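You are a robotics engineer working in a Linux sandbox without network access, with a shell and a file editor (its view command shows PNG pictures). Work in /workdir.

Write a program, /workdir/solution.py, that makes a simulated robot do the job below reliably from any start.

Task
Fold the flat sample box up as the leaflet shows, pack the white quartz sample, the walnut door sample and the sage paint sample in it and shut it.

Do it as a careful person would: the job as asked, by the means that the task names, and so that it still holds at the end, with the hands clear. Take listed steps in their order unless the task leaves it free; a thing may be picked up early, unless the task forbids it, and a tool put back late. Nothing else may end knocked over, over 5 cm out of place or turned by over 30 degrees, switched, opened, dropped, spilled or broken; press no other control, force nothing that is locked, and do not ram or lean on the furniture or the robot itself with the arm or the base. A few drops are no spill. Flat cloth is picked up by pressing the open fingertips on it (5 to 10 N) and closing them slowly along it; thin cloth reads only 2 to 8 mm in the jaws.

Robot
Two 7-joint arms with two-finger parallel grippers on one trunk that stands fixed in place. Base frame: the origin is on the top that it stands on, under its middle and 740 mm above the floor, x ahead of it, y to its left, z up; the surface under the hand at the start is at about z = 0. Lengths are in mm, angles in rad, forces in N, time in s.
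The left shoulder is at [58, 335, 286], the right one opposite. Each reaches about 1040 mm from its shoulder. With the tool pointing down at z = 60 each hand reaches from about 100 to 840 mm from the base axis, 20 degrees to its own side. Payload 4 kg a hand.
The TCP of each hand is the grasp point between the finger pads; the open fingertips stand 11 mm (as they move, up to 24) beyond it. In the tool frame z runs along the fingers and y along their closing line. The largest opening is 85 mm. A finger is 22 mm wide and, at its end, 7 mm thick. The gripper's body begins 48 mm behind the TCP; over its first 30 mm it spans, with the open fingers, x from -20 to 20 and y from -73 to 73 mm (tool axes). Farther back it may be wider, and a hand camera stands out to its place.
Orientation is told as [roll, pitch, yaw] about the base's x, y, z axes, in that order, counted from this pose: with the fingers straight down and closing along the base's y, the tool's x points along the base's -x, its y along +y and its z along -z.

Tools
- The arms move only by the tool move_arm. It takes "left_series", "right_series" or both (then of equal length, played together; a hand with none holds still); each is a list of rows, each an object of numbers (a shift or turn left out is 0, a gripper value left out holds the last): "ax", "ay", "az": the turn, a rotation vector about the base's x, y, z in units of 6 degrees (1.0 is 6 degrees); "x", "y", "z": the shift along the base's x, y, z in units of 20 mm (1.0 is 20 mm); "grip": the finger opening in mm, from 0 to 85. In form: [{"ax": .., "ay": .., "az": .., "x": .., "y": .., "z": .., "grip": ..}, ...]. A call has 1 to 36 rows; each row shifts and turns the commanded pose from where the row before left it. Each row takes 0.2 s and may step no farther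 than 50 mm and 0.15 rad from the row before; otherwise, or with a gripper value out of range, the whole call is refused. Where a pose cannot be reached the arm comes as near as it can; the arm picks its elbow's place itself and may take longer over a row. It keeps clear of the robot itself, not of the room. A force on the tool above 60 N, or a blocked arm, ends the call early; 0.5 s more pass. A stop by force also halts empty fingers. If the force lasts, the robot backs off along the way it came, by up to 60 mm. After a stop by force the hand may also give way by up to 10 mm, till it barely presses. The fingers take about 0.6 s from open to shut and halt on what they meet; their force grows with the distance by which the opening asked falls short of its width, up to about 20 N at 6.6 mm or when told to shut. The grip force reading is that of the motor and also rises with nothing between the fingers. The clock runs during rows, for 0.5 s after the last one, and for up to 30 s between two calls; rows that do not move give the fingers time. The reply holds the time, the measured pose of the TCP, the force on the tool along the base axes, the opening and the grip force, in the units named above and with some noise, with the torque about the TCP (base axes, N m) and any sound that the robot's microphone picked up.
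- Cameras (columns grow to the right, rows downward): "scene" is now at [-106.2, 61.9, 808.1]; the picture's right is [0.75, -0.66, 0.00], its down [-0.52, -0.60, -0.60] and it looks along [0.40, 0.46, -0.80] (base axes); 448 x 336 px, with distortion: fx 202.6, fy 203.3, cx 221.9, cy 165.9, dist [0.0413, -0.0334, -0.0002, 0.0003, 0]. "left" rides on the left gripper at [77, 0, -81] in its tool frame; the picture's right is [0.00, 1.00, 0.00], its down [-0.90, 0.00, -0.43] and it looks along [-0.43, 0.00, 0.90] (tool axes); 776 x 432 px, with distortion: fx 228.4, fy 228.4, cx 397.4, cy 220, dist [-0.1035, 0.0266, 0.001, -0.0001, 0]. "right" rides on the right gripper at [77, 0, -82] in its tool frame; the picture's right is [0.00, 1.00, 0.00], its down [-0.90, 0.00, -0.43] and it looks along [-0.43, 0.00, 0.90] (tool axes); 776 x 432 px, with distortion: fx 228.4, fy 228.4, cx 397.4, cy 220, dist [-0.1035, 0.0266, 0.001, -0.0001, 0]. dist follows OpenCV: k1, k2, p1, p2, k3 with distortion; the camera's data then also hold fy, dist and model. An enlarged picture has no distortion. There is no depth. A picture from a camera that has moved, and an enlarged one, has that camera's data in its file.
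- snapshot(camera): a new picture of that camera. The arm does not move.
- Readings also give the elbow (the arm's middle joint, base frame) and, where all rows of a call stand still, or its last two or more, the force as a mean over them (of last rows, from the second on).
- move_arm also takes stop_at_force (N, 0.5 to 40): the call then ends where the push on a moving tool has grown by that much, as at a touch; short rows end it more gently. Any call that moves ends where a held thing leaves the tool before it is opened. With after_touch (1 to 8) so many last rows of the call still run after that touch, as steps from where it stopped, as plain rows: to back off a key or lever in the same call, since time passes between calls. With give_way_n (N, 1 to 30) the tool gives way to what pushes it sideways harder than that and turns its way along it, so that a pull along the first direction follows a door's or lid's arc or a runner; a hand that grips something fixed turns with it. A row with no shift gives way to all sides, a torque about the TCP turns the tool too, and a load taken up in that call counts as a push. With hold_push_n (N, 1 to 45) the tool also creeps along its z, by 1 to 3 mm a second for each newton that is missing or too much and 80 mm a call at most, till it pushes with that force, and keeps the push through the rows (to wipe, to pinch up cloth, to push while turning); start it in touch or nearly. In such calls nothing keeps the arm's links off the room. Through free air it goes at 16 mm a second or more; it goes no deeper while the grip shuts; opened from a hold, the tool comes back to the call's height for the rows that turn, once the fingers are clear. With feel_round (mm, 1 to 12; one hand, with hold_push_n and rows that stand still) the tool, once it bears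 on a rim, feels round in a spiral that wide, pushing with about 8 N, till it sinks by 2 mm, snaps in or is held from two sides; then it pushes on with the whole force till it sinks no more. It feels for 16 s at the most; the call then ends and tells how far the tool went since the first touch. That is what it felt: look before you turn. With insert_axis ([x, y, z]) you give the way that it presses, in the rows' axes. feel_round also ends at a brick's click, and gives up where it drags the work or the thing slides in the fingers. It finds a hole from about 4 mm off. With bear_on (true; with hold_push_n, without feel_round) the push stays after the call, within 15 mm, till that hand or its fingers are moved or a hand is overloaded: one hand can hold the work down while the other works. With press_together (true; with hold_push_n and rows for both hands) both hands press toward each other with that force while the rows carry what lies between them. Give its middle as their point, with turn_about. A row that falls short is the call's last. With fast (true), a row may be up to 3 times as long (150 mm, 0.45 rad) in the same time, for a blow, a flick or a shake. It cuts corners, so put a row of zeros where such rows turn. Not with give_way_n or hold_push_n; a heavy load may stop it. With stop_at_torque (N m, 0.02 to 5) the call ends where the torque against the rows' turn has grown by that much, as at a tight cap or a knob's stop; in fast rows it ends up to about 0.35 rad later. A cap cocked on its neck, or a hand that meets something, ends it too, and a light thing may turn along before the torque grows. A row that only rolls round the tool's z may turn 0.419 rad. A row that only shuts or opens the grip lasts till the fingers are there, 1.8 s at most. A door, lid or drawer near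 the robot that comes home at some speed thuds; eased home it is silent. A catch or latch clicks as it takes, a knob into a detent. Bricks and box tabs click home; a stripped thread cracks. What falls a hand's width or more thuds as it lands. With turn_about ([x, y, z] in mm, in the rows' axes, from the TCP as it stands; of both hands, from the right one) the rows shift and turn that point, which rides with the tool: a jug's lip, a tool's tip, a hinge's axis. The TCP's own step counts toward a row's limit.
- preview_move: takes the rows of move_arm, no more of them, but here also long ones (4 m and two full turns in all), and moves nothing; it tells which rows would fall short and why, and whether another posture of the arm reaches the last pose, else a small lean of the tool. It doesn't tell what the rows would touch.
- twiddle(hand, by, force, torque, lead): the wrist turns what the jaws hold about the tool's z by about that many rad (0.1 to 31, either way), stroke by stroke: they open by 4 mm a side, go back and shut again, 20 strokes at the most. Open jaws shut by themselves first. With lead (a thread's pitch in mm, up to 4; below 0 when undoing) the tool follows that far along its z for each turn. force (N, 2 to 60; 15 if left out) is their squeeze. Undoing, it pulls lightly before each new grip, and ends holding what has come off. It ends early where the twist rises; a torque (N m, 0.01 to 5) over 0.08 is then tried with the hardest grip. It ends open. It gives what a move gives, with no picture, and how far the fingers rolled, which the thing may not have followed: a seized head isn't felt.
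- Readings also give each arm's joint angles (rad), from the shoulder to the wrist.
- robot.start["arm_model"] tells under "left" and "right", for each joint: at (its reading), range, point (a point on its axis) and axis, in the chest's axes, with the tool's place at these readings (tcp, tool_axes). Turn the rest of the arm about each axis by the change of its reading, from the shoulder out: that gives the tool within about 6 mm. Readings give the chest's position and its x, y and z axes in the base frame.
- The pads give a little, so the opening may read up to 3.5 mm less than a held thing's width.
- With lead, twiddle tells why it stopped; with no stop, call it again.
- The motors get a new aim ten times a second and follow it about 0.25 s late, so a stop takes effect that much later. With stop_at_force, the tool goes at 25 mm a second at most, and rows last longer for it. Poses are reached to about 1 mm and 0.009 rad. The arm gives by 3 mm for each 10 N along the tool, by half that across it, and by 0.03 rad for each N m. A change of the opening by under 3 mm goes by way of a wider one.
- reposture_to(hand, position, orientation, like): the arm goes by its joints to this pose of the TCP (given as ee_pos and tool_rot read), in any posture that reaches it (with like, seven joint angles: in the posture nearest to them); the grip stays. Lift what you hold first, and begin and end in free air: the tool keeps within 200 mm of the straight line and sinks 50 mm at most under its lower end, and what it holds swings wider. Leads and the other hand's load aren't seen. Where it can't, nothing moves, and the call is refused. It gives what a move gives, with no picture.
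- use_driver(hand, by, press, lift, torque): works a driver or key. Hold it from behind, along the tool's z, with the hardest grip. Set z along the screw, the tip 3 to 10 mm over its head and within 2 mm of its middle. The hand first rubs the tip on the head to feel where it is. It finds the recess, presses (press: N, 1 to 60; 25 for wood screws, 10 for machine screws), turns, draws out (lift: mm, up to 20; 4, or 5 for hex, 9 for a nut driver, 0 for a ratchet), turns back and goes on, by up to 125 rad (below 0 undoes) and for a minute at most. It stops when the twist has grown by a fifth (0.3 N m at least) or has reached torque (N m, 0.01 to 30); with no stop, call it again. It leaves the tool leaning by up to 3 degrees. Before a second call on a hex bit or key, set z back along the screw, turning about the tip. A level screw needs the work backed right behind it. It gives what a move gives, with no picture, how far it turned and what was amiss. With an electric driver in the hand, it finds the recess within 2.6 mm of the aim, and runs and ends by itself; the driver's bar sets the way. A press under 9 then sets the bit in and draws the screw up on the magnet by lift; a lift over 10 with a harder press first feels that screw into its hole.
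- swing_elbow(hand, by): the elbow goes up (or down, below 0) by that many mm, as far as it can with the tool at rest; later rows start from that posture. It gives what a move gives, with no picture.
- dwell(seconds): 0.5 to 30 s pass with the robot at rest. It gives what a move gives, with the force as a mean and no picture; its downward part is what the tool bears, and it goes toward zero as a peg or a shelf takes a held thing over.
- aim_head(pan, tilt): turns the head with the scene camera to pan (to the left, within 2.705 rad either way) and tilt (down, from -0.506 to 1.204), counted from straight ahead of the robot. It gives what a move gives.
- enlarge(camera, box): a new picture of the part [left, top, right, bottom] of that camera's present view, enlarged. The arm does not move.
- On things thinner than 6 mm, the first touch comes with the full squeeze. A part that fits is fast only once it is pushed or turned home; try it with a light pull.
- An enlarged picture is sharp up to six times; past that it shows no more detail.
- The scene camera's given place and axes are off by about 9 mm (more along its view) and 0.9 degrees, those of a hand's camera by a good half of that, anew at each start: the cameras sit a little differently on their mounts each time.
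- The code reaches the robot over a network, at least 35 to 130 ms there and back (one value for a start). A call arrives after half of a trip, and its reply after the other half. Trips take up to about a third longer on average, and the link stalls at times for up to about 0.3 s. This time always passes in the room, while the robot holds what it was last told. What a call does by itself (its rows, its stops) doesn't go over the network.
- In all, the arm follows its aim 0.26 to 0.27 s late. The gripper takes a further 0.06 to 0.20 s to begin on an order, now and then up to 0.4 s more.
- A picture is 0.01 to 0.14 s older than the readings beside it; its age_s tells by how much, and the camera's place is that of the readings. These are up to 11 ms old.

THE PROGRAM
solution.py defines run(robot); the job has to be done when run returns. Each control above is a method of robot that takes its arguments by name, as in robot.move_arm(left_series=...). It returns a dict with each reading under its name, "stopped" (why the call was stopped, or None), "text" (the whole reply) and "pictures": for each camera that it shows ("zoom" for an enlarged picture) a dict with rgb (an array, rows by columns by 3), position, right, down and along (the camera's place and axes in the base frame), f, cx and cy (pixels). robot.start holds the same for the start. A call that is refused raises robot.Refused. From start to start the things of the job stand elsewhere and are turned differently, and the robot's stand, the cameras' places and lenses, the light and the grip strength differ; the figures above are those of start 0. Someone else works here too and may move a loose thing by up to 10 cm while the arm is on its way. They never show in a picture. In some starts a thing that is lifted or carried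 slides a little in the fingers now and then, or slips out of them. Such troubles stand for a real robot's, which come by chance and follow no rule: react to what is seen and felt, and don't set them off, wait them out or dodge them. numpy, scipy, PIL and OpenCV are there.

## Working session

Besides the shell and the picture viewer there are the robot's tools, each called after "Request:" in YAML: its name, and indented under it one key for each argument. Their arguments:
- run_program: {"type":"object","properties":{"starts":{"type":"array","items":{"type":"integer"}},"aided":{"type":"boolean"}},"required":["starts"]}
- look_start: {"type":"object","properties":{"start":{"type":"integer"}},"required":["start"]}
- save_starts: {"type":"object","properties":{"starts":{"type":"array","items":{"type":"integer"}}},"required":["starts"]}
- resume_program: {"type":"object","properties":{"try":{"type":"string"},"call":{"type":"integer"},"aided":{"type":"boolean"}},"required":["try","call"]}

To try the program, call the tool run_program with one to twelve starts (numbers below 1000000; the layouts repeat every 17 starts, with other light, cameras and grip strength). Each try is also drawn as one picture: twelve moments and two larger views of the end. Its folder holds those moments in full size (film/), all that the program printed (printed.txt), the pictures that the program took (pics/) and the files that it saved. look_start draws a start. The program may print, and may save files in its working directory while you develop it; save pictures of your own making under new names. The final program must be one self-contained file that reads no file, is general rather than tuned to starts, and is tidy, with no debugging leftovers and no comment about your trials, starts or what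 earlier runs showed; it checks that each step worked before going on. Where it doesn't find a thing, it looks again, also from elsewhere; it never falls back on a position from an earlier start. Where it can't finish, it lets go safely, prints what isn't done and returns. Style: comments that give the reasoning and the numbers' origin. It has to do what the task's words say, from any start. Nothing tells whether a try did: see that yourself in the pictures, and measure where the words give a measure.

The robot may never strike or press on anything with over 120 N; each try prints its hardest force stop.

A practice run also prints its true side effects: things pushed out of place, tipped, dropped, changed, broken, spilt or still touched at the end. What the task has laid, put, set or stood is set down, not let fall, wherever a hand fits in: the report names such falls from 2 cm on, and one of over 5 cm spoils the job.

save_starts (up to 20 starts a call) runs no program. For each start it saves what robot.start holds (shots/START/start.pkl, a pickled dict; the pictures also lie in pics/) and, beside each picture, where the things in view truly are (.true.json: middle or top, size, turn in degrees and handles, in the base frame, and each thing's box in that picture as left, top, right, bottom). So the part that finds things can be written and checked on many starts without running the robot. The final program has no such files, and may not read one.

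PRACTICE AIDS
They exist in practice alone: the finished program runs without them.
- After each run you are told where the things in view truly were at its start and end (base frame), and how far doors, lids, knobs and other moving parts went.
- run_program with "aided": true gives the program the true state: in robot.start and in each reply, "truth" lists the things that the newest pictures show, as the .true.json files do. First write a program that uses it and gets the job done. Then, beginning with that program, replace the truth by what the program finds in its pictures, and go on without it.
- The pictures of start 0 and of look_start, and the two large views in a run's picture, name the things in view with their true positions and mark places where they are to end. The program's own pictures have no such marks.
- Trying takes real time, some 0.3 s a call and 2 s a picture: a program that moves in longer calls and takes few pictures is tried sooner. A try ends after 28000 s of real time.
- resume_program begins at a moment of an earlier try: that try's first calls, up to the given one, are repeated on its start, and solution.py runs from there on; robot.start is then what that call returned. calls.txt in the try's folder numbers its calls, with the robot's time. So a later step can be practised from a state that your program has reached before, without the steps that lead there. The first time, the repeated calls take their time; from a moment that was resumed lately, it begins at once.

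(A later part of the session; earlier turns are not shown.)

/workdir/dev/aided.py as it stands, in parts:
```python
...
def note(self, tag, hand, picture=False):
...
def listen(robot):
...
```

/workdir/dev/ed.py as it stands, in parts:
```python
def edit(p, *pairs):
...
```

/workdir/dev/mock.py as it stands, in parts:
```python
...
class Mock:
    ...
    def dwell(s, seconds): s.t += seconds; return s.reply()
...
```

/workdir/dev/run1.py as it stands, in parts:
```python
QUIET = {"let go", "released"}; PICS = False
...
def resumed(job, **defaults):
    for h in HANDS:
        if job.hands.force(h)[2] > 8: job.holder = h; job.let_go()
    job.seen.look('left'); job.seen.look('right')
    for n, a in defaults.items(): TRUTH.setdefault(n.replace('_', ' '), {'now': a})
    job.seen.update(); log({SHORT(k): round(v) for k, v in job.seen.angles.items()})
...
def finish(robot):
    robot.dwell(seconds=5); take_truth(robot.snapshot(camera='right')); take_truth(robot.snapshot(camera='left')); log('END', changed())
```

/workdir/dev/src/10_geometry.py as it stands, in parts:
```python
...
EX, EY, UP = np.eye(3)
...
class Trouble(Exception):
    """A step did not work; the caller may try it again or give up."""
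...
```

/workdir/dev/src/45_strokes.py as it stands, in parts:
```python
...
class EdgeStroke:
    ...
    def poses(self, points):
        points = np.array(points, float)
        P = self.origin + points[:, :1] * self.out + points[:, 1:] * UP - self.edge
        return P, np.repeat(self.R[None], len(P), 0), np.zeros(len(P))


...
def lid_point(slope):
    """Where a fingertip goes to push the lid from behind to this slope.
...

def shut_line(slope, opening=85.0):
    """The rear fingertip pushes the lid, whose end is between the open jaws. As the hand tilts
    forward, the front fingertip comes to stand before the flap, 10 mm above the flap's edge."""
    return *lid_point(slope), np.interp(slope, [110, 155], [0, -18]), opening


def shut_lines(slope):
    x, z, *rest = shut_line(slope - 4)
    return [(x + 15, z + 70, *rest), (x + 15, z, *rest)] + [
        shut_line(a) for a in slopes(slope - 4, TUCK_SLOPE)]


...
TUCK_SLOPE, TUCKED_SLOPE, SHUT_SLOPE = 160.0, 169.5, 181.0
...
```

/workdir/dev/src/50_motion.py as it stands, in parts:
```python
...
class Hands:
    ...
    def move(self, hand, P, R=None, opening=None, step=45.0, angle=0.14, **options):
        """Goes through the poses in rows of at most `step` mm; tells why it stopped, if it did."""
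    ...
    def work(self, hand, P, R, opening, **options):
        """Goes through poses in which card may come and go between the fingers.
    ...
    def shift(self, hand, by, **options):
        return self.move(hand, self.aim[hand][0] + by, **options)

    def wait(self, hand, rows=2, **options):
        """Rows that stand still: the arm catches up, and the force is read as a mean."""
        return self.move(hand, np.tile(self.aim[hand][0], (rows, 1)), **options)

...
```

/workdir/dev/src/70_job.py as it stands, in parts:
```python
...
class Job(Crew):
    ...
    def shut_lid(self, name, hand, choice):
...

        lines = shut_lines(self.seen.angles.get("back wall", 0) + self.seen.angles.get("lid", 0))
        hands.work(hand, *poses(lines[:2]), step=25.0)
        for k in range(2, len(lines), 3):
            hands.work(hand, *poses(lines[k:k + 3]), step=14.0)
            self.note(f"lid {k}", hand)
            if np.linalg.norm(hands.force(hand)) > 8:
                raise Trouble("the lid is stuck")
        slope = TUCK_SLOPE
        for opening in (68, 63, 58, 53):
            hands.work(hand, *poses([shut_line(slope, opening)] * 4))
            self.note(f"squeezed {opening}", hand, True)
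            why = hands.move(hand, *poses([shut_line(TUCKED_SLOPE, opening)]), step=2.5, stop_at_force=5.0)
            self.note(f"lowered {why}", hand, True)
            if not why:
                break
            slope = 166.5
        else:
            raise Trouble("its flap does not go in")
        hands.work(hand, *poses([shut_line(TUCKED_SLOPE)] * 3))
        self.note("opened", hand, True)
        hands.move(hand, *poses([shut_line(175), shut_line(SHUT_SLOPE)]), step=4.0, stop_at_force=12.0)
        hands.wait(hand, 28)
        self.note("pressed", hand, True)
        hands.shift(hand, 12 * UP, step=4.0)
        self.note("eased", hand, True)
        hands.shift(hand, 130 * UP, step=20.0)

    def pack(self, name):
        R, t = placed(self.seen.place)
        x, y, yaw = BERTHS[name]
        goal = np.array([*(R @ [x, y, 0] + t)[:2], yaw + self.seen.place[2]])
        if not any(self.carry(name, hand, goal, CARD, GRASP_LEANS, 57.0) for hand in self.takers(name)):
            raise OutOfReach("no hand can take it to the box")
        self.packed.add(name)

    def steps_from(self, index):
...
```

```bash
cd /workdir && cat dev/src/30_box.py dev/src/50_motion.py; cat dev/aided.py dev/run1.py dev/x5.py; cat dev/log.sh; tail -60 runs/057/calls.txt | cut -c1-160
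```

```text
# --------------------------------------------------------------------------- the box

# The blank, measured in pictures of it. Its frame: origin under the middle of the floor,
# x toward the front wall, z up. The card is 3 mm thick and creases in its middle plane.
CARD = 3.0
FLOOR_X, FLOOR_Y, WALL = 96.5, 91.5, 50.0
TOP_X, INNER_X, INNER_END = 147.7, 154.4, 201.0
LID_X, FLAP_X, FLAP_END = -147.6, -330.8, -374.0
LID_Y, WING_END = 87.7, 131.5
EAR_X, EAR = 93.0, 57.0
SIDES = {"left": -1, "right": 1}


def make_panels():
    """name: parent, a point of the crease, the way from it to the free edge, the outline."""
    def mirrored(half):
        return half + [(x, -y) for x, y in reversed(half)]

    panels = {
        "floor": (None, (0, 0), (1, 0), mirrored([(-FLOOR_X, FLOOR_Y), (FLOOR_X, FLOOR_Y)])),
        "front wall": ("floor", (FLOOR_X, 0), (1, 0),
                       mirrored([(FLOOR_X, FLOOR_Y), (TOP_X, FLOOR_Y)])),
        "wall top": ("front wall", (TOP_X, 0), (1, 0), mirrored([(TOP_X, 88), (INNER_X, 88)])),
        "inner wall": ("wall top", (INNER_X, 0), (1, 0),
                       mirrored([(INNER_X, 88), (INNER_END, 86)])),
        "back wall": ("floor", (-FLOOR_X, 0), (-1, 0),
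                      mirrored([(LID_X, FLOOR_Y), (-FLOOR_X, FLOOR_Y)])),
        "lid": ("back wall", (LID_X, 0), (-1, 0), mirrored([(FLAP_X, LID_Y), (LID_X, LID_Y)])),
        "lid flap": ("lid", (FLAP_X, 0), (-1, 0), mirrored([(FLAP_END, 71), (FLAP_X, 83)])),
    }
    for side, s in SIDES.items():
        hinge, edge = s * FLOOR_Y, s * (FLOOR_Y + WALL)
        panels[side + " side"] = ("floor", (0, hinge), (0, s), [
            (-EAR_X, hinge), (EAR_X, hinge), (EAR_X, edge), (-EAR_X, edge)])
        for end, e in (("front", 1), ("back", -1)):
            panels[f"{side} {end} ear"] = (side + " side", (e * EAR_X, s * 116), (e, 0), [
                (e * x, s * y) for x, y in [(EAR_X, 94), (EAR_X + EAR, 94), (EAR_X + EAR, 127),
                                            (134, 138), (EAR_X, 139.5)]])
        panels[side + " lid wing"] = ("lid", (-265, s * LID_Y), (0, s), [
            (x, s * y) for x, y in [(-150, LID_Y), (-156, 99), (-170, 112), (-197, 126),
                                    (-222, WING_END), (-307, WING_END), (-324, LID_Y)]])
    return panels


PANELS = make_panels()
EARS = [name for name in PANELS if name.endswith("ear")]
WINGS = [side + " lid wing" for side in SIDES]
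ROLL = ["front wall", "wall top", "inner wall"]
LID_FLAPS = ["lid flap"] + WINGS
BACK, LID_LENGTH, LID_REACH = -LID_X - FLOOR_X, LID_X - FLAP_X, -FLAP_X - FLOOR_X


def crease(name):
    """A point of a panel's crease, the way to its free edge and the axis that folds it up."""
    _, point, out, _ = PANELS[name]
    out = np.array([*out, 0.0])
    return np.array([*point, CARD / 2]), out, np.cross(out, UP)


def outline(name, height=CARD / 2):
    return np.array([(x, y, height) for x, y in PANELS[name][3]], float)


def panel_frames(angles):
    """For each panel the rotation and shift from its flat place to its folded one."""
    frames = {"floor": (np.eye(3), np.zeros(3))}
    for name, (parent, *_) in PANELS.items():
        if parent:
            point, _, axis = crease(name)
            R, t = frames[parent]
            fold = turn(axis, angles.get(name, 0.0))
            frames[name] = (R @ fold, t + R @ (point - fold @ point))
    return frames


def raised_solids(angles, without=()):
    """The panels that stand off the table, in the box's frame."""
    items = []
    for name, (R, t) in panel_frames(angles).items():
        flat = outline(name)
        if name not in without and (flat @ R.T + t)[:, 2].max() > 6:
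            low, high = flat.min(0), flat.max(0)
            items.append(solid(R @ (low + high) / 2 + t, (high - low) / 2, R, CARD / 2))
    return Solids(items)


def box_points(angles, spacing=22.0):
    """Points all along the panels' edges, in the box's frame."""
    points = []
    for name, (R, t) in panel_frames(angles).items():
        corners = outline(name) @ R.T + t
        for a, b in zip(corners, np.roll(corners, -1, 0)):
            count = int(np.linalg.norm(b - a) / spacing) + 1
            points.append(np.linspace(a, b, count, endpoint=False))
    return np.vstack(points)


# --------------------------------------------------------------------------- moving

class Hands:
    """Sends paths of TCP poses to the robot and keeps its newest readings."""

    def __init__(self, robot):
        self.robot, self.reply = robot, robot.start
        self.arms = {hand: Arm(robot.start, hand) for hand in HANDS}
        self.aim = {hand: self.pose(hand) for hand in HANDS}  # rows count from the last aim
        self.passed = 0  # how many of its poses the last stopped move had passed
        self.grip = {hand: min(self.width(hand), 85.0) for hand in HANDS}

    def pose(self, hand):
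        angles = self.reply[hand + "_tool_rot"]
        return (np.array(self.reply[hand + "_ee_pos"], float),
                Rotation.from_euler("xyz", angles).as_matrix() @ TOOL_DOWN)

    def joints(self, hand):
        return np.array(self.reply[hand + "_joint angles"], float)

    def force(self, hand):
        return np.array(self.reply[hand + "_ft_force"], float)

    def give(self, hand):
        return self.arms[hand].give(self.joints(hand))[1]

    def width(self, hand):
        return float(self.reply[hand + "_grip_width"])

    def move(self, hand, P, R=None, opening=None, step=45.0, angle=0.14, **options):
        """Goes through the poses in rows of at most `step` mm; tells why it stopped, if it did."""
        P = np.reshape(P, (-1, 3))
        R = np.broadcast_to(self.aim[hand][1] if R is None else R, (len(P), 3, 3))
        opening = np.broadcast_to(self.grip[hand] if opening is None else opening, len(P))
        keys = (np.vstack([self.aim[hand][0], P]), np.concatenate([self.aim[hand][1][None], R]))
        numbers = densify(*keys, np.arange(len(P) + 1), step, angle)[2]
        P, R, opening = densify(*keys, np.r_[self.grip[hand], opening], step, angle)
        done = 0
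        while done < len(P):
            rows, (at, facing) = [], self.aim[hand]
            for k in range(done, min(done + 36, len(P))):
                values = np.r_[(P[k] - at) / 20, np.degrees(rotvec(R[k] @ facing.T)) / 6]
                rows.append(dict(zip(("x", "y", "z", "ax", "ay", "az"), values.tolist())))
                # The jaws take a step of under 3 mm by way of a wider opening, so gather those.
                change = abs(opening[k] - self.grip[hand])
                if change >= 3.5 or (change > 1.5 and k == len(P) - 1):
                    rows[-1]["grip"] = self.grip[hand] = float(np.clip(opening[k], 0, 85))
                at, facing = P[k], R[k]
            done += len(rows)
            self.reply = self.robot.move_arm(**{hand + "_series": rows}, **options)
            self.aim[hand] = at, facing
            why = self.reply["stopped"] or ("out of reach" in self.reply["text"] and "out of reach")
            # A stop or a kept push shifts the robot's aim; in free air it is where the hand is.
            astray = (np.linalg.norm(self.force(hand)) < 3
                      and np.linalg.norm(self.pose(hand)[0] - at) > 3)
            if why or astray or "hold_push_n" in options:
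                self.aim[hand] = self.pose(hand)
            if why:
                row = re.search(r"in row (\d+)", why)
                at_row = done - len(rows) + (int(row.group(1)) - 1 if row else 0)
                self.passed = int(np.ceil(numbers[min(at_row, len(P) - 1)] - 1e-6)) - 1
                self.grip[hand] = float(opening[min(at_row, len(P) - 1)])
                return why
        return None

    def must_move(self, hand, P, R=None, opening=None, **options):
        why = self.move(hand, P, R, opening, **options)
        if why:
            raise Trouble(f"the {hand} hand was stopped: {why}")

    def work(self, hand, P, R, opening, **options):
        """Goes through poses in which card may come and go between the fingers.

        The robot stops when it does, as if it had dropped something; the path then goes on.
        """
        for _ in range(8):
            why = self.move(hand, P, R, opening, **options)
            if not why:
                return
            if "left the tool" not in why:
                break
            P, R, opening = P[self.passed:], R[self.passed:], opening[self.passed:]
        raise Trouble(f"the {hand} hand was stopped: {why}")

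    def shift(self, hand, by, **options):
        return self.move(hand, self.aim[hand][0] + by, **options)

    def wait(self, hand, rows=2, **options):
        """Rows that stand still: the arm catches up, and the force is read as a mean."""
        return self.move(hand, np.tile(self.aim[hand][0], (rows, 1)), **options)

    def bear_down(self, hand, force, rows, sideways=np.zeros(3), **options):
        """Presses down with up to this force, and sideways with that; tells the force it took.

        The arm gives aslant, and pressing straight down would drag the box along. So the tool
        creeps the way that the arm gives.
        """
        joints, give = self.arms[hand].give(self.joints(hand))
        axis = unit(give @ -UP)
        force = min(force, MOST_GIVE / np.linalg.norm(joints @ UP))
        for push in force * np.array([1, 0.85, 0.7]):
            to = self.aim[hand][0] + give @ (sideways + self.force(hand) * [1, 1, 0])
            if not self.move(hand, [to] * rows, hold_push_n=float((sideways - push * UP) @ axis),
                             insert_axis=axis.tolist(), **options):
                break
        return self.force(hand)[2]

    def set_grip(self, hand, opening):
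        self.grip[hand] = float(opening)
        self.reply = self.robot.move_arm(**{hand + "_series": [{"grip": float(opening)}]})

    def reposture(self, hand, q):
        _, _, P, R = self.arms[hand].forward(q)
        angles = Rotation.from_matrix(R @ TOOL_DOWN).as_euler("xyz")
        try:
            self.reply = self.robot.reposture_to(hand=hand, position=P.tolist(),
                                                 orientation=angles.tolist(), like=q.tolist())
        except self.robot.Refused as refusal:
            raise Trouble(f"the {hand} arm refused a posture: {refusal}")
        self.aim[hand] = self.pose(hand)
        if self.reply["stopped"]:
            raise Trouble(f"the {hand} arm was stopped: {self.reply['stopped']}")

    def travel(self, hand, goal, around, rng, opening=None):
        """Takes an arm through free air to the posture `goal`; False if there is no route."""
        arm = self.arms[hand]
        widths = {self.grip[hand], self.grip[hand] if opening is None else opening}

        def room_of(q):
            return np.min([posture_room(arm, q, width, around) for width in widths], axis=0)

        start = self.joints(hand)
        route = find_route(arm, start, goal, room_of, rng)
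        if route is None:
            return False
        line = np.vstack([joint_line(a, b, 0.06)[1:] for a, b in zip(route, route[1:])])
        _, _, P, R = arm.forward(line)
        # Rows are three times as quick as reposture_to, but the elbow then goes its own way.
        drifted, kept = arm.follow(start, P, R)
        rest = joint_line(drifted[-1], goal)
        least = min(MARGIN + 4, room_of(np.array([start, goal])).min() - 3)
        if (kept.all() and np.abs(goal - drifted[-1]).max() < 0.8
                and room_of(np.vstack([drifted, rest])).min() > least):
            keys = row_indices(P, R)
            self.must_move(hand, P[keys], R[keys], opening, step=49.0, angle=0.148)
            if np.abs(self.joints(hand) - goal).max() > 0.12:
                self.reposture(hand, goal)
        else:
            if opening is not None and abs(opening - self.grip[hand]) > 1:
                self.set_grip(hand, opening)
            for a, b in zip(route, route[1:]):
                # In short pieces, so that it has no cause to pick a path of its own.
                _, _, P, _ = arm.forward(joint_line(a, b))
                pieces = int(np.linalg.norm(np.diff(P, axis=0), axis=1).sum() / 250) + 1
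                for q in np.linspace(a, b, pieces + 1)[1:]:
                    self.reposture(hand, q)
        return True


def row_indices(P, R):
    """Thins a finely cut path out to the poses that one row each can reach."""
    keys, last = [0], 0
    for k in range(1, len(P) - 1):
        turned = np.linalg.norm(rotvec(R[k + 1] @ R[last].T))
        if np.linalg.norm(P[k + 1] - P[last]) > 48 or turned > 0.145:
            keys.append(k)
            last = k
    return keys + [len(P) - 1]

# ---- dev only
import time
np.set_printoptions(suppress=True, precision=1, linewidth=200)
LOG = open('log.txt', 'w')
def log(*a):
    print(*a, file=LOG); LOG.flush()
I = lambda v: ','.join(f'{int(round(x))}' for x in v)
SHORT = lambda n: ''.join(w[0] for w in n.replace('lid flap','f l a p').split()) if ' ' in n else n
TRUTH = {}
def take_truth(r):
    for t in r.get('truth') or []: TRUTH[t['name'].replace('flat sample box ', '')] = t
def true_place():
    b = TRUTH['flat sample box']; return np.array([*b['centre'][:2], b['yaw']-90.])
def true_angles():
    return {n: t['now'] for n, t in TRUTH.items() if 'now' in t}
QUIET = set(); LAST = {}
def changed():
    now = {SHORT(n) if n != 'lid' else n: f'{a:.0f}' for n, a in sorted(true_angles().items())}
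    now['box'] = f"{true_place()}t{TRUTH['flat sample box']['tilt']}"
    out = ' '.join(f'{n}={a}' for n, a in now.items() if LAST.get(n, '0') != a and (a != '-0' or n in LAST and LAST[n] not in ('0', '-0'))); LAST.update(now); return out
def note(self, tag, hand, picture=False):
    if tag in QUIET: return
    h = self.hands
    if picture and PICS: take_truth(h.robot.snapshot(camera=OTHER[hand]))
    take_truth(h.reply); R, t = placed(self.seen.place); P, rot = h.pose(hand)
    extra = [l[:110] for l in h.reply['text'].split('\n') if 'allow a turn' not in l and not any(l.startswith(k) for k in ('time_s','left_','right_','chest','head','hardest','stops')) and 'as much as was asked' not in l]
    b = TRUTH.get('flat sample box')
    log(f"{h.reply['time_s']:5.0f} {tag} {hand[0]} tip={I(R.T@(P+tip_reach(h.width(hand))*rot[:,2]-t))} e={I(R.T@(P-h.aim[hand][0]))} F={I(R.T@h.force(hand))} w={h.width(hand):.0f} oF={I(R.T@h.force(OTHER[hand]))} {extra or ''}",
        changed())
Job.note = note
Job.trace = lambda self, *a: log('  ', *[np.round(x) if isinstance(x,(float,np.ndarray)) else x for x in a])
PICS = True
class TrueEyes:
    def __init__(s, hands):
        s.hands = hands
        if START is not None: take_truth({'truth': KNOWN[START % 17]})
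        take_truth(hands.robot.start)
        if 'sample box leaflet' not in TRUTH: take_truth(hands.robot.snapshot(camera='scene'))
        s.room, s.wall_n, s.wall_d = truth_room(TRUTH); s.update()
    def update(s):
        take_truth(s.hands.reply); s.place = true_place(); s.angles = true_angles()
        s.samples = {n: np.array([*t['centre'][:2], t['yaw']]) for n, t in TRUTH.items() if n.endswith(' sample')}
    def look(s, hand):
        r = s.hands.robot.snapshot(camera=hand); take_truth(r); s.hands.reply = r if hand+'_ee_pos' in r else s.hands.reply; s.update()
    def sample_solids(s, but=None):
        return Solids(sample_solid(v) for n, v in s.samples.items() if n != but)
Eyes = TrueEyes
ROUTINE = ('time_s','left_','right_','chest','head pan','hardest','stops')
def listen(robot):
    inner = robot.move_arm
    def move_arm(**k):
        r = inner(**k)
        for l in r['text'].split('\n'):
            if l.strip() and not l.startswith(ROUTINE) and not any(w in l for w in ('allow a turn', 'as much as was asked', 'stopped in row')):
                log('      HEARD', f"{r['time_s']:.0f}", l[:160])
        return r
    robot.move_arm = move_arm

QUIET = {"let go", "released"}; PICS = False
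FIRST = 0; LAST_STEP = 99
def run(robot):
    listen(robot); job = Job(robot)
    setup(job)
    for index in range(FIRST, min(len(STEPS), LAST_STEP + 1)):
        elsewhere = False
        for attempt in range(3):
            log('==', index, *STEPS[index])
            try:
                job.do(index, elsewhere); break
            except Trouble as t:
                log('TROUBLE', t); job.note('trouble', 'left'); job.note('trouble', 'right')
                elsewhere = isinstance(t, OutOfReach)
                if STEPS[index][0] == 'shut': break
                job.back_off(); job.seen.look('left'); job.seen.look('right')
        else:
            break
        if STEPS[index][0] == 'roll' and job.seen.angles['front wall'] < 80: break
    robot.dwell(seconds=5); take_truth(robot.snapshot(camera='right')); take_truth(robot.snapshot(camera='left')); log(changed())
def setup(job): pass
def resumed(job, **defaults):
    for h in HANDS:
        if job.hands.force(h)[2] > 8: job.holder = h; job.let_go()
    job.seen.look('left'); job.seen.look('right')
    for n, a in defaults.items(): TRUTH.setdefault(n.replace('_', ' '), {'now': a})
    job.seen.update(); log({SHORT(k): round(v) for k, v in job.seen.angles.items()})
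def steps(job, indices):
    for index in indices:
        log('==', index, *STEPS[index])
        try:
            job.do(index)
        except Trouble as t:
            log('TROUBLE', t); job.note('trouble', 'left'); job.note('trouble', 'right')
            return False
    return True
def finish(robot):
    robot.dwell(seconds=5); take_truth(robot.snapshot(camera='right')); take_truth(robot.snapshot(camera='left')); log('END', changed())
START = 9
def run(robot):
    listen(robot); job = Job(robot); h = job.hands
    resumed(job, front_wall=89.5, wall_top=93, inner_wall=86, left_front_ear=89.5, right_front_ear=89.5, left_side=91, right_side=91, left_back_ear=81, right_back_ear=74)
    for n, c, y in (('white quartz sample', [632, 616, 10], -45), ('walnut door sample', [423, 663, 10], 16), ('sage paint sample', [720, 480, 10], -135)):
        TRUTH.setdefault(n, {'centre': c, 'yaw': y})
    job.seen.update()
    if steps(job, (2, 6, 11, 12, 13, 14, 15)):
        for k in (16, 17, 18): steps(job, (k,))
        steps(job, (19,))
    finish(robot)
PICS = True; QUIET = {'let go', 'lift', 'bear', 'edge', 'released', 'grasped', 'carried'}
#!/bin/bash
# usage: log.sh [width] [run number]
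n=${2:-$(ls /workdir/runs | tail -1 | cut -d_ -f1)}
for d in /workdir/runs/${n}_*/; do echo "## $d"; cut -c1-${1:-220} $d/log.txt; tail -20 $d/printed.txt; donetail: cannot open 'runs/057/calls.txt' for reading: No such file or directory
```

```bash
cd /workdir && dev/log.sh 220 57 | tail -40; ls runs/057 runs/057/*
```

```text
## /workdir/runs/57_*/cut: '/workdir/runs/57_*//log.txt': No such file or directory
tail: cannot open '/workdir/runs/57_*//printed.txt' for reading: No such file or directory
ls: cannot access 'runs/057': No such file or directory
ls: cannot access 'runs/057/*': No such file or directory
```

```bash
cd /workdir && dev/log.sh 220 057 | tail -32; ls runs/057*/ runs/057*/pics; tail -42 runs/057*/calls.txt | cut -c1-160
```

```text
   score 53.0
   way right (-45, -24, -1)
  954 held r tip=-87,-45,215 e=0,0,0 F=0,0,0 w=0 oF=1,0,40  bw=89 lid=10 flap=79 box=[474. 362.  19.]t0
  959 done r tip=-318,-44,207 e=0,1,0 F=-1,-1,0 w=0 oF=0,1,40  bw=36 lid=-0
== 16 pack white quartz sample
   score 80.0
  980 down l tip=-53,-1,8 e=0,0,0 F=0,0,-2 w=48 oF=1,1,0  lid=-1 box=[472. 362.  19.]t0
== 17 pack walnut door sample
   score 73.0
 1000 down l tip=23,-33,8 e=0,0,0 F=0,0,0 w=48 oF=-1,1,-1  
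== 18 pack sage paint sample
   score 80.0
 1018 down l tip=24,32,8 e=0,0,0 F=1,0,0 w=48 oF=0,0,0  
== 19 shut lid
   score 78.0
   way left (-35, 0, -1)
 1037 lid 2 l tip=-221,-35,149 e=0,0,0 F=1,-1,0 w=85 oF=0,1,-1  bw=45 lid=-0 box=[473. 362.  19.]t0
 1039 lid 5 l tip=-154,-36,196 e=0,-1,0 F=1,0,0 w=85 oF=0,0,0  bw=63 lid=3
 1041 lid 8 l tip=-73,-35,215 e=0,0,-1 F=-1,0,0 w=85 oF=0,-1,0  bw=81 lid=6
 1043 lid 11 l tip=-13,-35,203 e=0,0,0 F=-1,1,1 w=85 oF=-1,0,1  bw=90 lid=14
 1045 lid 14 l tip=27,-36,162 e=0,-1,-1 F=-1,-1,1 w=85 oF=0,0,0  lid=35 box=[472. 362.  20.]t0
 1047 lid 17 l tip=49,-35,113 e=0,0,0 F=-1,0,0 w=85 oF=-1,0,0  lid=55 flap=78
 1048 lid 20 l tip=60,-35,83 e=0,0,0 F=0,0,1 w=85 oF=0,0,0  lid=69
 1050 squeezed 68 l tip=52,-35,87 e=0,0,1 F=0,0,3 w=70 oF=0,0,-1  lid=68 flap=100 box=[473. 362.  20.]t0
 1052 lowered stopped in row 8 (left hand): the held thing left the tool; the commanded pose is now the measured one l tip=55,-35,71 e=0,0,0 F=0,0,1 w=68 oF=0,0,-1 ['stopped in row 8 (left hand): the held thing left the 
 1054 squeezed 63 l tip=54,-35,73 e=0,0,0 F=0,0,1 w=63 oF=0,0,0  flap=102
 1055 lowered None l tip=55,-34,67 e=0,1,0 F=1,0,1 w=63 oF=1,0,1  lid=80 flap=100
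 1056 opened l tip=66,-35,67 e=0,0,3 F=-2,0,7 w=86 oF=0,0,0  fw=89 lid=77 flap=93
 1064 pressed l tip=66,-34,68 e=1,0,1 F=-1,1,4 w=85 oF=0,0,0  fw=90 lid=76 flap=94 box=[473. 362.  20.]t0
 1066 eased l tip=67,-35,79 e=1,-1,0 F=0,0,1 w=85 oF=1,-1,1  lid=72 flap=79
 1069 done l tip=65,-36,209 e=1,-1,0 F=0,-1,0 w=85 oF=0,0,-1  lid=42 rbe=89
END 
runs/057_start9/:
calls.txt
film
film.png
log.txt
pics
printed.txt
solution.py

runs/057_start9/pics:
344_left.json
344_left.png
345_left.json
345_left.png
346_right.json
346_right.png
350_right.json
350_right.png
358_left.json
358_left.png
363_left.json
363_left.png
369_left.json
369_left.png
380_right.json
380_right.png
385_right.json
385_right.png
396_left.json
396_left.png
403_right.json
403_right.png
420_right.json
420_right.png
425_left.json
425_left.png
432_right.json
432_right.png
448_right.json
448_right.png
453_left.json
453_left.png
460_left.json
460_left.png
462_right.json
462_right.png
468_left.json
468_left.png
486_left.json
486_left.png
490_left.json
490_left.png
496_right.json
496_right.png
504_right.json
504_right.png
511_left.json
511_left.png
517_right.json
517_right.png
522_right.json
522_right.png
528_left.json
528_left.png
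535_left.json
535_left.png
538_left.json
538_left.png
545_left.json
545_left.png
548_left.json
548_left.png
556_left.json
556_left.png
561_left.json
561_left.png
571_right.json
571_right.png
573_right.json
573_right.png
575_right.json
575_right.png
577_right.json
577_right.png
579_right.json
579_right.png
582_right.json
582_right.png
584_right.json
584_right.png
586_left.json
586_left.png
589_right.json
589_right.png
590_left.json
590_left.png
489 1006.9 s reposture_to
490 1007.0 s snapshot
491 1008.7 s move_arm
492 1010.4 s move_arm
493 1016.3 s move_arm
494 1017.7 s move_arm
495 1019.0 s move_arm
496 1020.4 s move_arm
497 1020.6 s snapshot
498 1023.9 s move_arm
499 1025.5 s reposture_to
500 1029.2 s move_arm
501 1030.5 s reposture_to
502 1030.6 s snapshot
503 1035.2 s move_arm
504 1037.1 s move_arm
505 1039.0 s move_arm
506 1041.2 s move_arm
507 1043.1 s move_arm
508 1045.0 s move_arm
509 1046.8 s move_arm
510 1048.3 s move_arm
511 1049.8 s move_arm
512 1049.9 s snapshot
513 1052.1 s move_arm
514 1052.2 s snapshot
515 1053.7 s move_arm
516 1053.8 s snapshot
517 1055.1 s move_arm
518 1055.3 s snapshot
519 1056.5 s move_arm
520 1056.7 s snapshot
521 1058.0 s move_arm
522 1064.3 s move_arm
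523 1064.4 s snapshot
524 1066.5 s move_arm
525 1066.6 s snapshot
526 1068.7 s move_arm
527 1068.8 s snapshot
528 1074.5 s dwell
529 1074.6 s snapshot
530 1074.8 s snapshot
```

```bash
cd /workdir && ls -t runs/057*/pics/*.png | head -12; cat dev/mont.py; cat dev/src/20_arm.py | head -60
```

```text
runs/057_start9/pics/344_left.png
runs/057_start9/pics/345_left.png
runs/057_start9/pics/346_right.png
runs/057_start9/pics/350_right.png
runs/057_start9/pics/358_left.png
runs/057_start9/pics/363_left.png
runs/057_start9/pics/369_left.png
runs/057_start9/pics/380_right.png
runs/057_start9/pics/385_right.png
runs/057_start9/pics/396_left.png
runs/057_start9/pics/403_right.png
runs/057_start9/pics/420_right.png
import sys, glob
from PIL import Image, ImageDraw
# usage: mont.py run pattern cols scale [first last]
run = sys.argv[1]
if run == 'last': run = sorted(glob.glob('/workdir/runs/*/'))[-1]
else: run = glob.glob(f'/workdir/runs/{run}_*/')[0]
pats = sys.argv[2].split(',')
fs = sorted(set(f for p in pats for f in glob.glob(run+f'pics/*{p}*.png') if '/000_' not in f))
cols = int(sys.argv[3]); sc = float(sys.argv[4])
if len(sys.argv) > 5: fs = fs[int(sys.argv[5]):int(sys.argv[6])]
ims = [Image.open(f).convert('RGB') for f in fs]
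ims = [i.resize((int(i.width*sc), int(i.height*sc)), Image.LANCZOS) for i in ims]
w = max(i.width for i in ims); h = max(i.height for i in ims)
W = Image.new('RGB', (w*cols, h*((len(ims)+cols-1)//cols)))
for n, (i, f) in enumerate(zip(ims, fs)):
    ImageDraw.Draw(i).text((3,3), f.split('/')[-1][:-4], fill=(255,255,0))
    W.paste(i, (w*(n%cols), h*(n//cols)))
W.save('/workdir/tmp/m.png'); print(len(fs), W.size)


# --------------------------------------------------------------------------- the arms

TIP = 24.0  # the shut fingertips stand this far beyond the TCP
TIP_HALF = np.array([11.0, 7.0])  # half sizes of the shut pair of fingertips, tool x and y

# Spheres round the hand, measured in pictures of it: x, y when shut, y when open, z, radius
# (tool frame). The first FINGER_SPHERES are the fingers' ends, which are meant to touch things.
HAND_SPHERES = np.array(
    [(0, s * shut, s * wide, z, r) for shut, wide, z, r in
     [(1, 47, 14, 10), (2, 50, 0, 12), (14, 52, -20, 16), (30, 58, -40, 19), (43, 57, -59, 20),
      (24, 52, -78, 22)] for s in (-1, 1)]
    + [(0, 0, 0, -66, 24), (0, 0, 0, -110, 40), (0, 0, 0, -150, 44), (84, 0, 0, -97, 24),
       (54, 0, 0, -100, 22), (-36, 0, 0, -104, 26), (54, 24, 24, -155, 28),
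       (54, -24, -24, -155, 28), (0, 0, 0, -200, 42), (0, 0, 0, -255, 44), (0, 0, 0, -309, 52)],
    float)
FINGER_SPHERES = 4
# Spheres along the forearm (wrist to elbow) and the upper arm (elbow to shoulder).
FOREARM = np.array([0.2, 0.4, 0.6, 0.8, 1.0])
UPPER_ARM = np.array([0.17, 0.34, 0.51, 0.68])
HAND_RADII = HAND_SPHERES[:, 4]
LINK_RADII = np.array([44, 44, 46, 50, 62, 54, 52, 52, 54], float)
RADII = np.r_[HAND_RADII, LINK_RADII]

# How far the joints give (mm per N and square mm of lever), measured by pressing on a table, and
# how far the tool does (mm per N). The robot calls an arm blocked once its joints give by 27 mm.
JOINT_GIVE = np.array([1.13] * 4 + [1.43] * 3) * 1e-6
TOOL_GIVE = np.array([0.15, 0.15, 0.3])
MOST_GIVE = 23.0


def tip_reach(opening):
    """How far the fingertips stand beyond the TCP: they swing on links 57.5 mm long."""
    return np.sqrt(57.5 ** 2 - (np.asarray(opening) / 2 - 5.5) ** 2) - 33.2


def hand_spheres(P, R, opening):
    """Middles of the hand's spheres for TCP poses of any batch shape."""
    share = np.broadcast_to(np.asarray(opening, float) / 85.0, P.shape[:-1])[..., None]
    x, shut, wide, z = HAND_SPHERES[:, :4].T
    shorter = (TIP - tip_reach(85.0 * share)) * (z > -10)
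    local = np.stack([x + 0 * share, shut + (wide - shut) * share, z - shorter], -1)
    return P[..., None, :] + local @ np.swapaxes(R, -1, -2)


class Arm:
    """Kinematics of one arm, from the model that the robot reports; all of it takes batches."""

    def __init__(self, start, hand):
        model = start["arm_model"][hand]
        chest = np.array(start["chest position"], float)
        points = np.vstack([model["point"], model["tcp"]]) + chest
        axes, tool = np.array(model["axis"], float), np.array(model["tool_axes"], float).T
        for i in range(6, -1, -1):  # undo the joints: the arm then points straight up
            back = turn(axes[i], -np.degrees(model["at"][i]))
            points[i + 1:] = points[i] + (points[i + 1:] - points[i]) @ back.T
            axes[i + 1:] = axes[i + 1:] @ back.T
            tool = back @ tool
        self.foot, self.offsets, self.tool = points[0], np.diff(points, axis=0), tool
```

View /workdir/runs/057_start9/film.png

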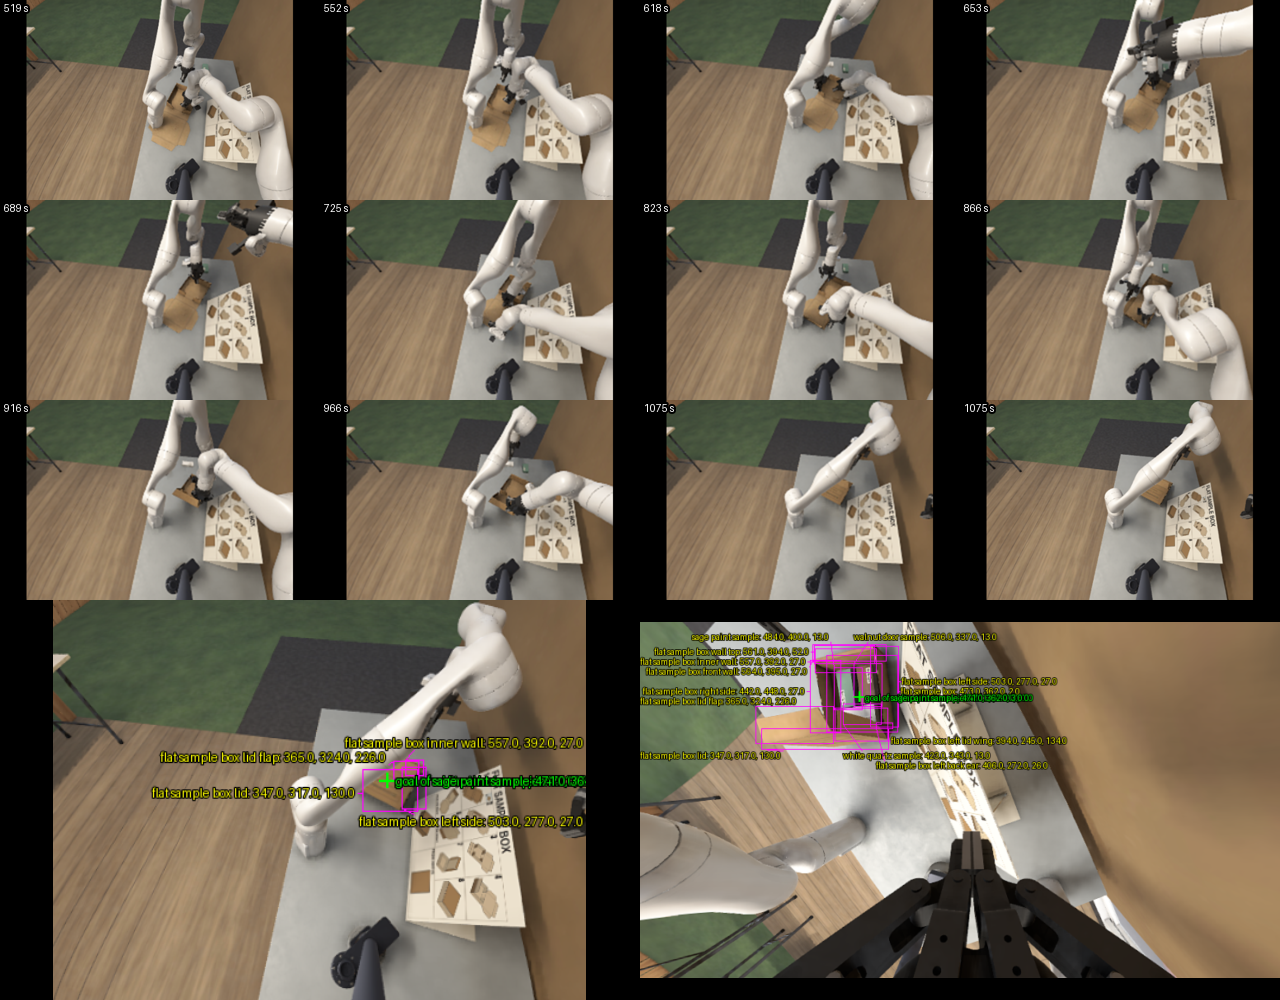

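```bash
cd /workdir && python3 - <<'E'
from PIL import Image, ImageDraw
fs=['571','573','575','577','579','582']
W=Image.new('RGB',(1500,900))
for n,f in enumerate(fs):
    im=Image.open(f'runs/057_start9/pics/{f}_right.png').convert('RGB').crop((250,0,450,180)).resize((500,450),Image.LANCZOS)
    ImageDraw.Draw(im).text((3,3),f,fill=(255,255,0))
    W.paste(im,(500*(n%3),450*(n//3)))
W.save('tmp/m.png')
E
```

```text
(no output)
```

View /workdir/tmp/m.png

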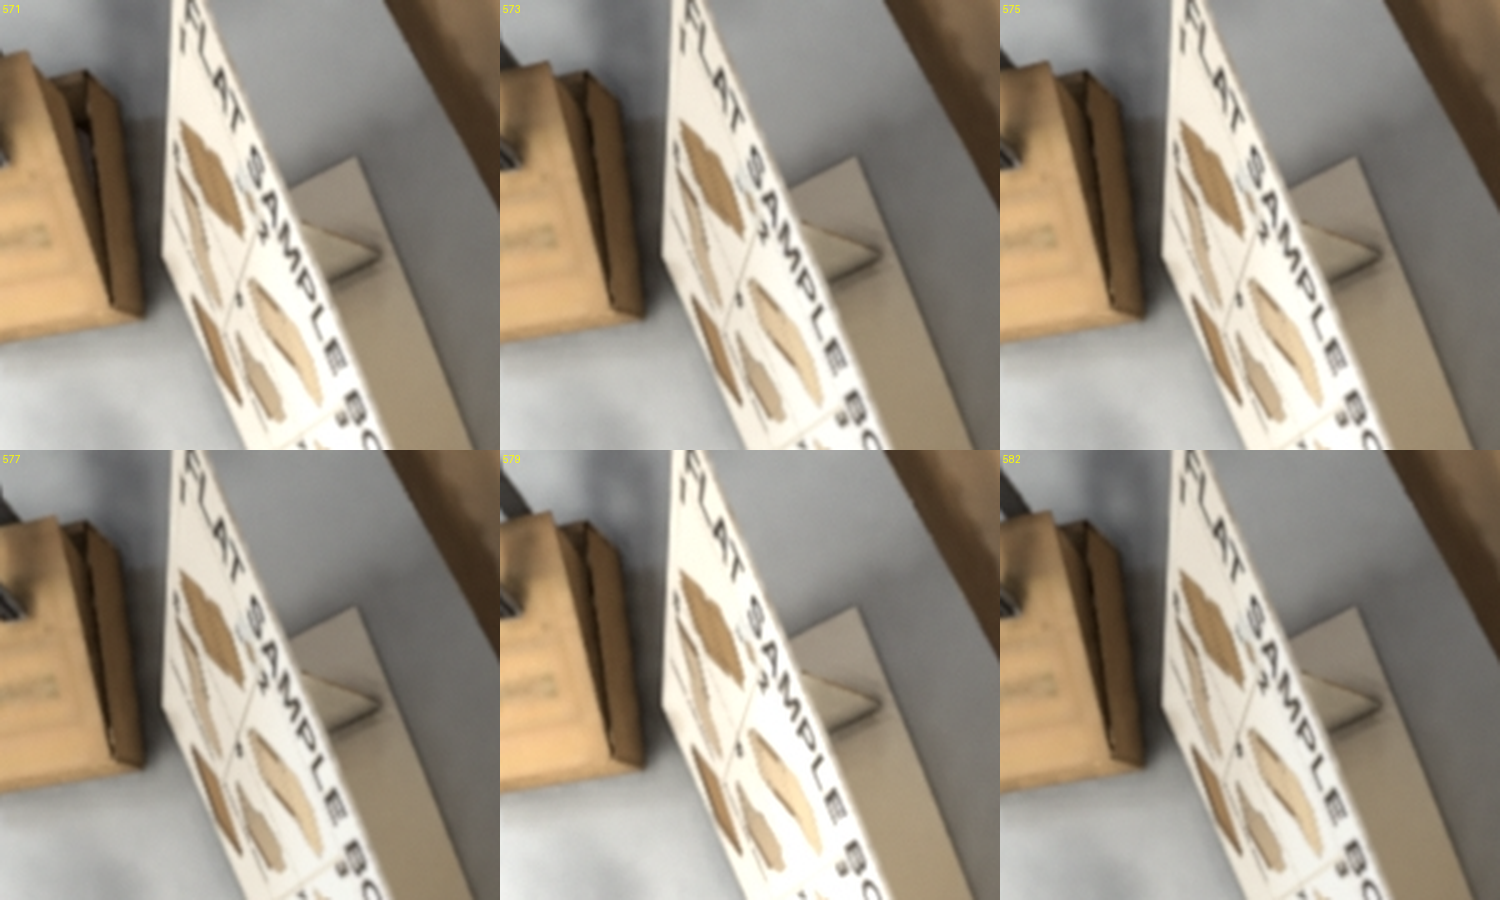

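```bash
cd /workdir && cat dev/ed.py dev/build.sh && python3 - <<'E'
from dev.ed import edit
edit('45_strokes.py',
 (('def shut_line(slope','def shut_lines(slope'), '''def shut_line(slope, opening=85.0):
    """The rear fingertip pushes the lid, whose end is between the open jaws. As the hand tilts
    forward, the front fingertip comes to stand before the flap, 10 mm above the flap's edge.
    Once the flap is in, the hand levels out, which keeps that fingertip above the wall top."""
    ahead = np.interp(slope, [TUCKED_SLOPE, SHUT_SLOPE], [0, 7])
    tilt = np.interp(slope, [110, 155, TUCKED_SLOPE, SHUT_SLOPE], [0, -18, -18, 6])
    return *(lid_point(slope) - (ahead, 0)), tilt, opening


'''))
edit('70_job.py',
 (('        slope = TUCK_SLOPE\n','    def pack(self'), '''        slope = TUCK_SLOPE
        for opening in (67, 62, 57):
            hands.work(hand, *poses([shut_line(slope, opening)] * 4))
            self.note(f"squeezed {opening}", hand, True)
            for _ in range(3):
                why = hands.move(hand, *poses([shut_line(TUCKED_SLOPE, opening)]), step=2.5, stop_at_force=5.0)
                if not why or "left the tool" not in why:
                    break
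            self.note(f"lowered {why}", hand, True)
            if not why:
                break
            slope = 164.5
        else:
            raise Trouble("its flap does not go in")
        for slope in (173, 177, SHUT_SLOPE):
            for _ in range(3):
                why = hands.move(hand, *poses([shut_line(slope, opening)]), step=2.5, stop_at_force=10.0)
                if not why or "left the tool" not in why:
                    break
            self.note(f"down {slope} {why}", hand, True)
        hands.wait(hand, 28)
        self.note("pressed", hand, True)
        for _ in range(3):
            hands.shift(hand, 4 * UP, step=4.0)
            self.note("eased", hand, True)
        hands.shift(hand, 130 * UP, step=20.0)

'''))
E
cat > dev/x7.py <<'E'
START = 9
def run(robot):
    listen(robot); job = Job(robot); h = job.hands
    resumed(job, front_wall=89.5, wall_top=93, inner_wall=86, left_front_ear=89.5, right_front_ear=89.5, left_side=91, right_side=91, left_back_ear=81, right_back_ear=74, back_wall=36, lid=0, lid_flap=79, left_lid_wing=100, right_lid_wing=100)
    job.shut_lid('lid', 'left', (-35, 0, -1))
    job.note('done', 'left', True)
    robot.dwell(seconds=20); job.note('later', 'left', True)
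    finish(robot)
PICS = True; QUIET = {'let go', 'lift', 'bear', 'edge', 'released', 'grasped', 'carried'}
E
dev/build.sh dev/truthroom.py dev/aided.py dev/run1.py dev/x7.py
```

```text
def edit(p, *pairs):
    p='/workdir/dev/src/'+p if '/' not in p else p
    s=open(p).read()
    for a,b in pairs:
        if isinstance(a,tuple):
            i=s.index(a[0]); j=s.index(a[1],i) if a[1] else len(s); s=s[:i]+b+s[j:]
        else:
            assert a in s,(p,a); s=s.replace(a,b)
    open(p,'w').write(s)
#!/bin/bash
# usage: build.sh [extra dev files...]
cd /workdir; cat dev/src/*.py "$@" > solution.py; python3 -m py_compile solution.py
```

Request:
resume_program:
  try: "057_start9"
  call: 502
  aided: true

```text
start 9: the program ran to its end; ended at 1092 s after 35 calls; force stops 0; side effects: none; picture: runs/058_start9/film.png
truly, at the start (base frame, mm): flat sample box middle [312.0, 362.0, 2.0], turned 108.0 degrees; white quartz sample middle [632.0, 616.0, 10.0], turned -45.0 degrees; flat sample box inside top [310.0, 361.0, 3.0], turned 108.0 degrees; walnut door sample middle [423.0, 663.0, 10.0], turned 16.0 degrees; sage paint sample middle [600.0, 354.0, 10.0], turned -135.0 degrees; sample box leaflet middle [364.0, 30.0, 133.0], turned -142.0 degrees; flat sample box right front ear middle [392.0, 511.0, 2.0], turned to -0.0 degrees (shut 90.0, open 0.0); flat sample box wall top middle [456.0, 408.0, 2.0], turned to -0.0 degrees (shut 90.0, open 0.0); flat sample box front wall middle [428.0, 399.0, 2.0], turned to -0.0 degrees (shut 90.0, open 0.0); flat sample box inner wall middle [483.0, 417.0, 2.0], turned to 0.0 degrees (shut 90.0, open 0.0); flat sample box right side middle [276.0, 473.0, 2.0], turned to 0.0 degrees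 (shut 90.0, open 0.0); flat sample box left front ear middle [465.0, 288.0, 2.0], turned to -0.0 degrees (shut 90.0, open 0.0); flat sample box left side middle [348.0, 250.0, 2.0], turned to 0.0 degrees (shut 90.0, open 0.0); flat sample box left back ear middle [233.0, 213.0, 2.0], turned to 0.0 degrees (shut 90.0, open 0.0); flat sample box right back ear middle [160.0, 435.0, 2.0], turned to 0.0 degrees (shut 90.0, open 0.0); flat sample box back wall middle [196.0, 324.0, 2.0], turned to -0.0 degrees (shut 90.0, open 0.0)
truly, at the end (base frame, mm): flat sample box inside top [472.0, 363.0, 3.0], turned 110.0 degrees; flat sample box wall top middle [562.0, 395.0, 52.0], turned to 92.7 degrees (shut 90.0, open 0.0); flat sample box lid middle [467.0, 361.0, 54.0], turned to 91.2 degrees (shut 90.0, open 0.0); flat sample box lid flap middle [554.0, 392.0, 35.0], turned to 88.3 degrees (shut 90.0, open 0.0); flat sample box inner wall middle [558.0, 394.0, 27.0], turned to 86.5 degrees (shut 90.0, open 0.0); flat sample box front wall middle [565.0, 396.0, 27.0], turned to 89.5 degrees (shut 90.0, open 0.0); flat sample box left lid wing middle [499.0, 284.0, 35.0], turned to 99.8 degrees (shut 90.0, open 0.0); flat sample box left side middle [505.0, 278.0, 27.0], turned to 91.1 degrees (shut 90.0, open 0.0); flat sample box right lid wing middle [442.0, 441.0, 35.0], turned to 100.0 degrees (shut 90.0, open 0.0); flat sample box right side middle [443.0, 449.0, 27.0], turned to 90.8 degrees (shut 90.0, open 0.0); flat sample box back wall middle [382.0, 330.0, 27.0], turned to 87.5 degrees (shut 90.0, open 0.0); sample box leaflet middle [364.0, 30.0, 133.0], turned -142.0 degrees
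truly, parts that move: flat sample box right front ear turns from 90 (shut) to 0 (open) degrees: -0 at the start, -0 to 89.6 on the way, 89.6 at the end; flat sample box wall top turns from 90 (shut) to 0 (open) degrees: -0 at the start, -0 to 93.2 on the way, 92.7 at the end; flat sample box front wall turns from 90 (shut) to 0 (open) degrees: -0 at the start, -0 to 89.5 on the way, 89.5 at the end; flat sample box inner wall turns from 90 (shut) to 0 (open) degrees: 0 at the start, 0 to 86.5 on the way, 86.5 at the end; flat sample box right side turns from 90 (shut) to 0 (open) degrees: 0 at the start, 0 to 91.2 on the way, 90.8 at the end; flat sample box left front ear turns from 90 (shut) to 0 (open) degrees: -0 at the start, -0 to 89.6 on the way, 89.6 at the end; flat sample box left side turns from 90 (shut) to 0 (open) degrees: 0 at the start, 0 to 91.3 on the way, 91.1 at the end; flat sample box left back ear turns from 90 (shut) to 0 (open) degrees: 0 at the start, 0 to 155.3 on the way, 90 at the end
```

```bash
cd /workdir && dev/log.sh 200 058 | sed 's/\[.stopped.*\] //' | tail -22
```

```text
## /workdir/runs/058_start9/
{'flap': 79, 'llw': 100, 'lid': -1, 'rlw': 100, 'bw': 35, 'lbe': 90, 'rbe': 91, 'ls': 91, 'rs': 91, 'wt': 93, 'fw': 90, 'iw': 86, 'lfe': 90, 'rfe': 90}
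 1034 lid 2 l tip=-222,-35,148 e=0,0,0 F=0,0,0 w=85 oF=-1,1,0  bw=44 fw=90 iw=86 lbe=90 lfe=90 llw=100 ls=91 flap=79 rbe=91 rfe=90 rlw=100 rs=91 wt=93 box=[474. 363.  20.]t0
 1036 lid 5 l tip=-155,-35,196 e=0,0,0 F=0,0,1 w=85 oF=1,0,0  bw=63 lid=3
 1039 lid 8 l tip=-73,-35,216 e=1,0,0 F=-1,1,0 w=85 oF=0,0,0  bw=81 lid=6
 1040 lid 11 l tip=-14,-34,203 e=0,1,0 F=0,2,1 w=85 oF=0,0,0  bw=90 lid=15
 1042 lid 14 l tip=27,-35,163 e=-1,0,0 F=-1,0,0 w=85 oF=0,0,-1  lid=35
 1044 lid 17 l tip=49,-35,113 e=0,0,-1 F=-1,0,1 w=85 oF=-1,0,-1  lid=55
 1046 lid 20 l tip=59,-35,83 e=-1,0,-1 F=-1,1,0 w=85 oF=0,-1,0  lid=69
 1047 squeezed 67 l tip=50,-35,86 e=-1,0,0 F=1,-1,1 w=68 oF=0,0,1  lid=71 flap=99
 1050 lowered None l tip=56,-35,66 e=-1,0,0 F=-1,0,1 w=67 oF=0,0,0  lid=80 flap=95
 1051 down 173 None l tip=62,-35,63 e=0,0,0 F=0,0,1 w=67 oF=0,0,0  lid=82
 1052 down 177 None l tip=65,-35,60 e=-1,0,1 F=0,0,0 w=67 oF=0,0,0  lid=86 flap=93
 1053 down 181.0 None l tip=67,-36,55 e=-1,-1,0 F=0,0,1 w=67 oF=0,0,0  lid=91 flap=89
 1060 pressed l tip=66,-36,56 e=-1,-1,0 F=0,0,0 w=67 oF=0,0,0  
 1061 eased l tip=67,-35,59 e=0,0,0 F=0,0,0 w=67 oF=0,1,1  flap=88
 1062 eased l tip=68,-35,63 e=0,0,0 F=0,0,0 w=67 oF=0,1,1  
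 1063 eased l tip=67,-35,68 e=-1,0,0 F=0,-1,0 w=67 oF=0,0,0  
 1065 done l tip=67,-36,198 e=-1,-1,0 F=0,-1,0 w=67 oF=0,1,0  
 1065 later l tip=67,-36,198 e=-1,-1,0 F=0,-1,0 w=67 oF=0,1,0  
END bw=88
```

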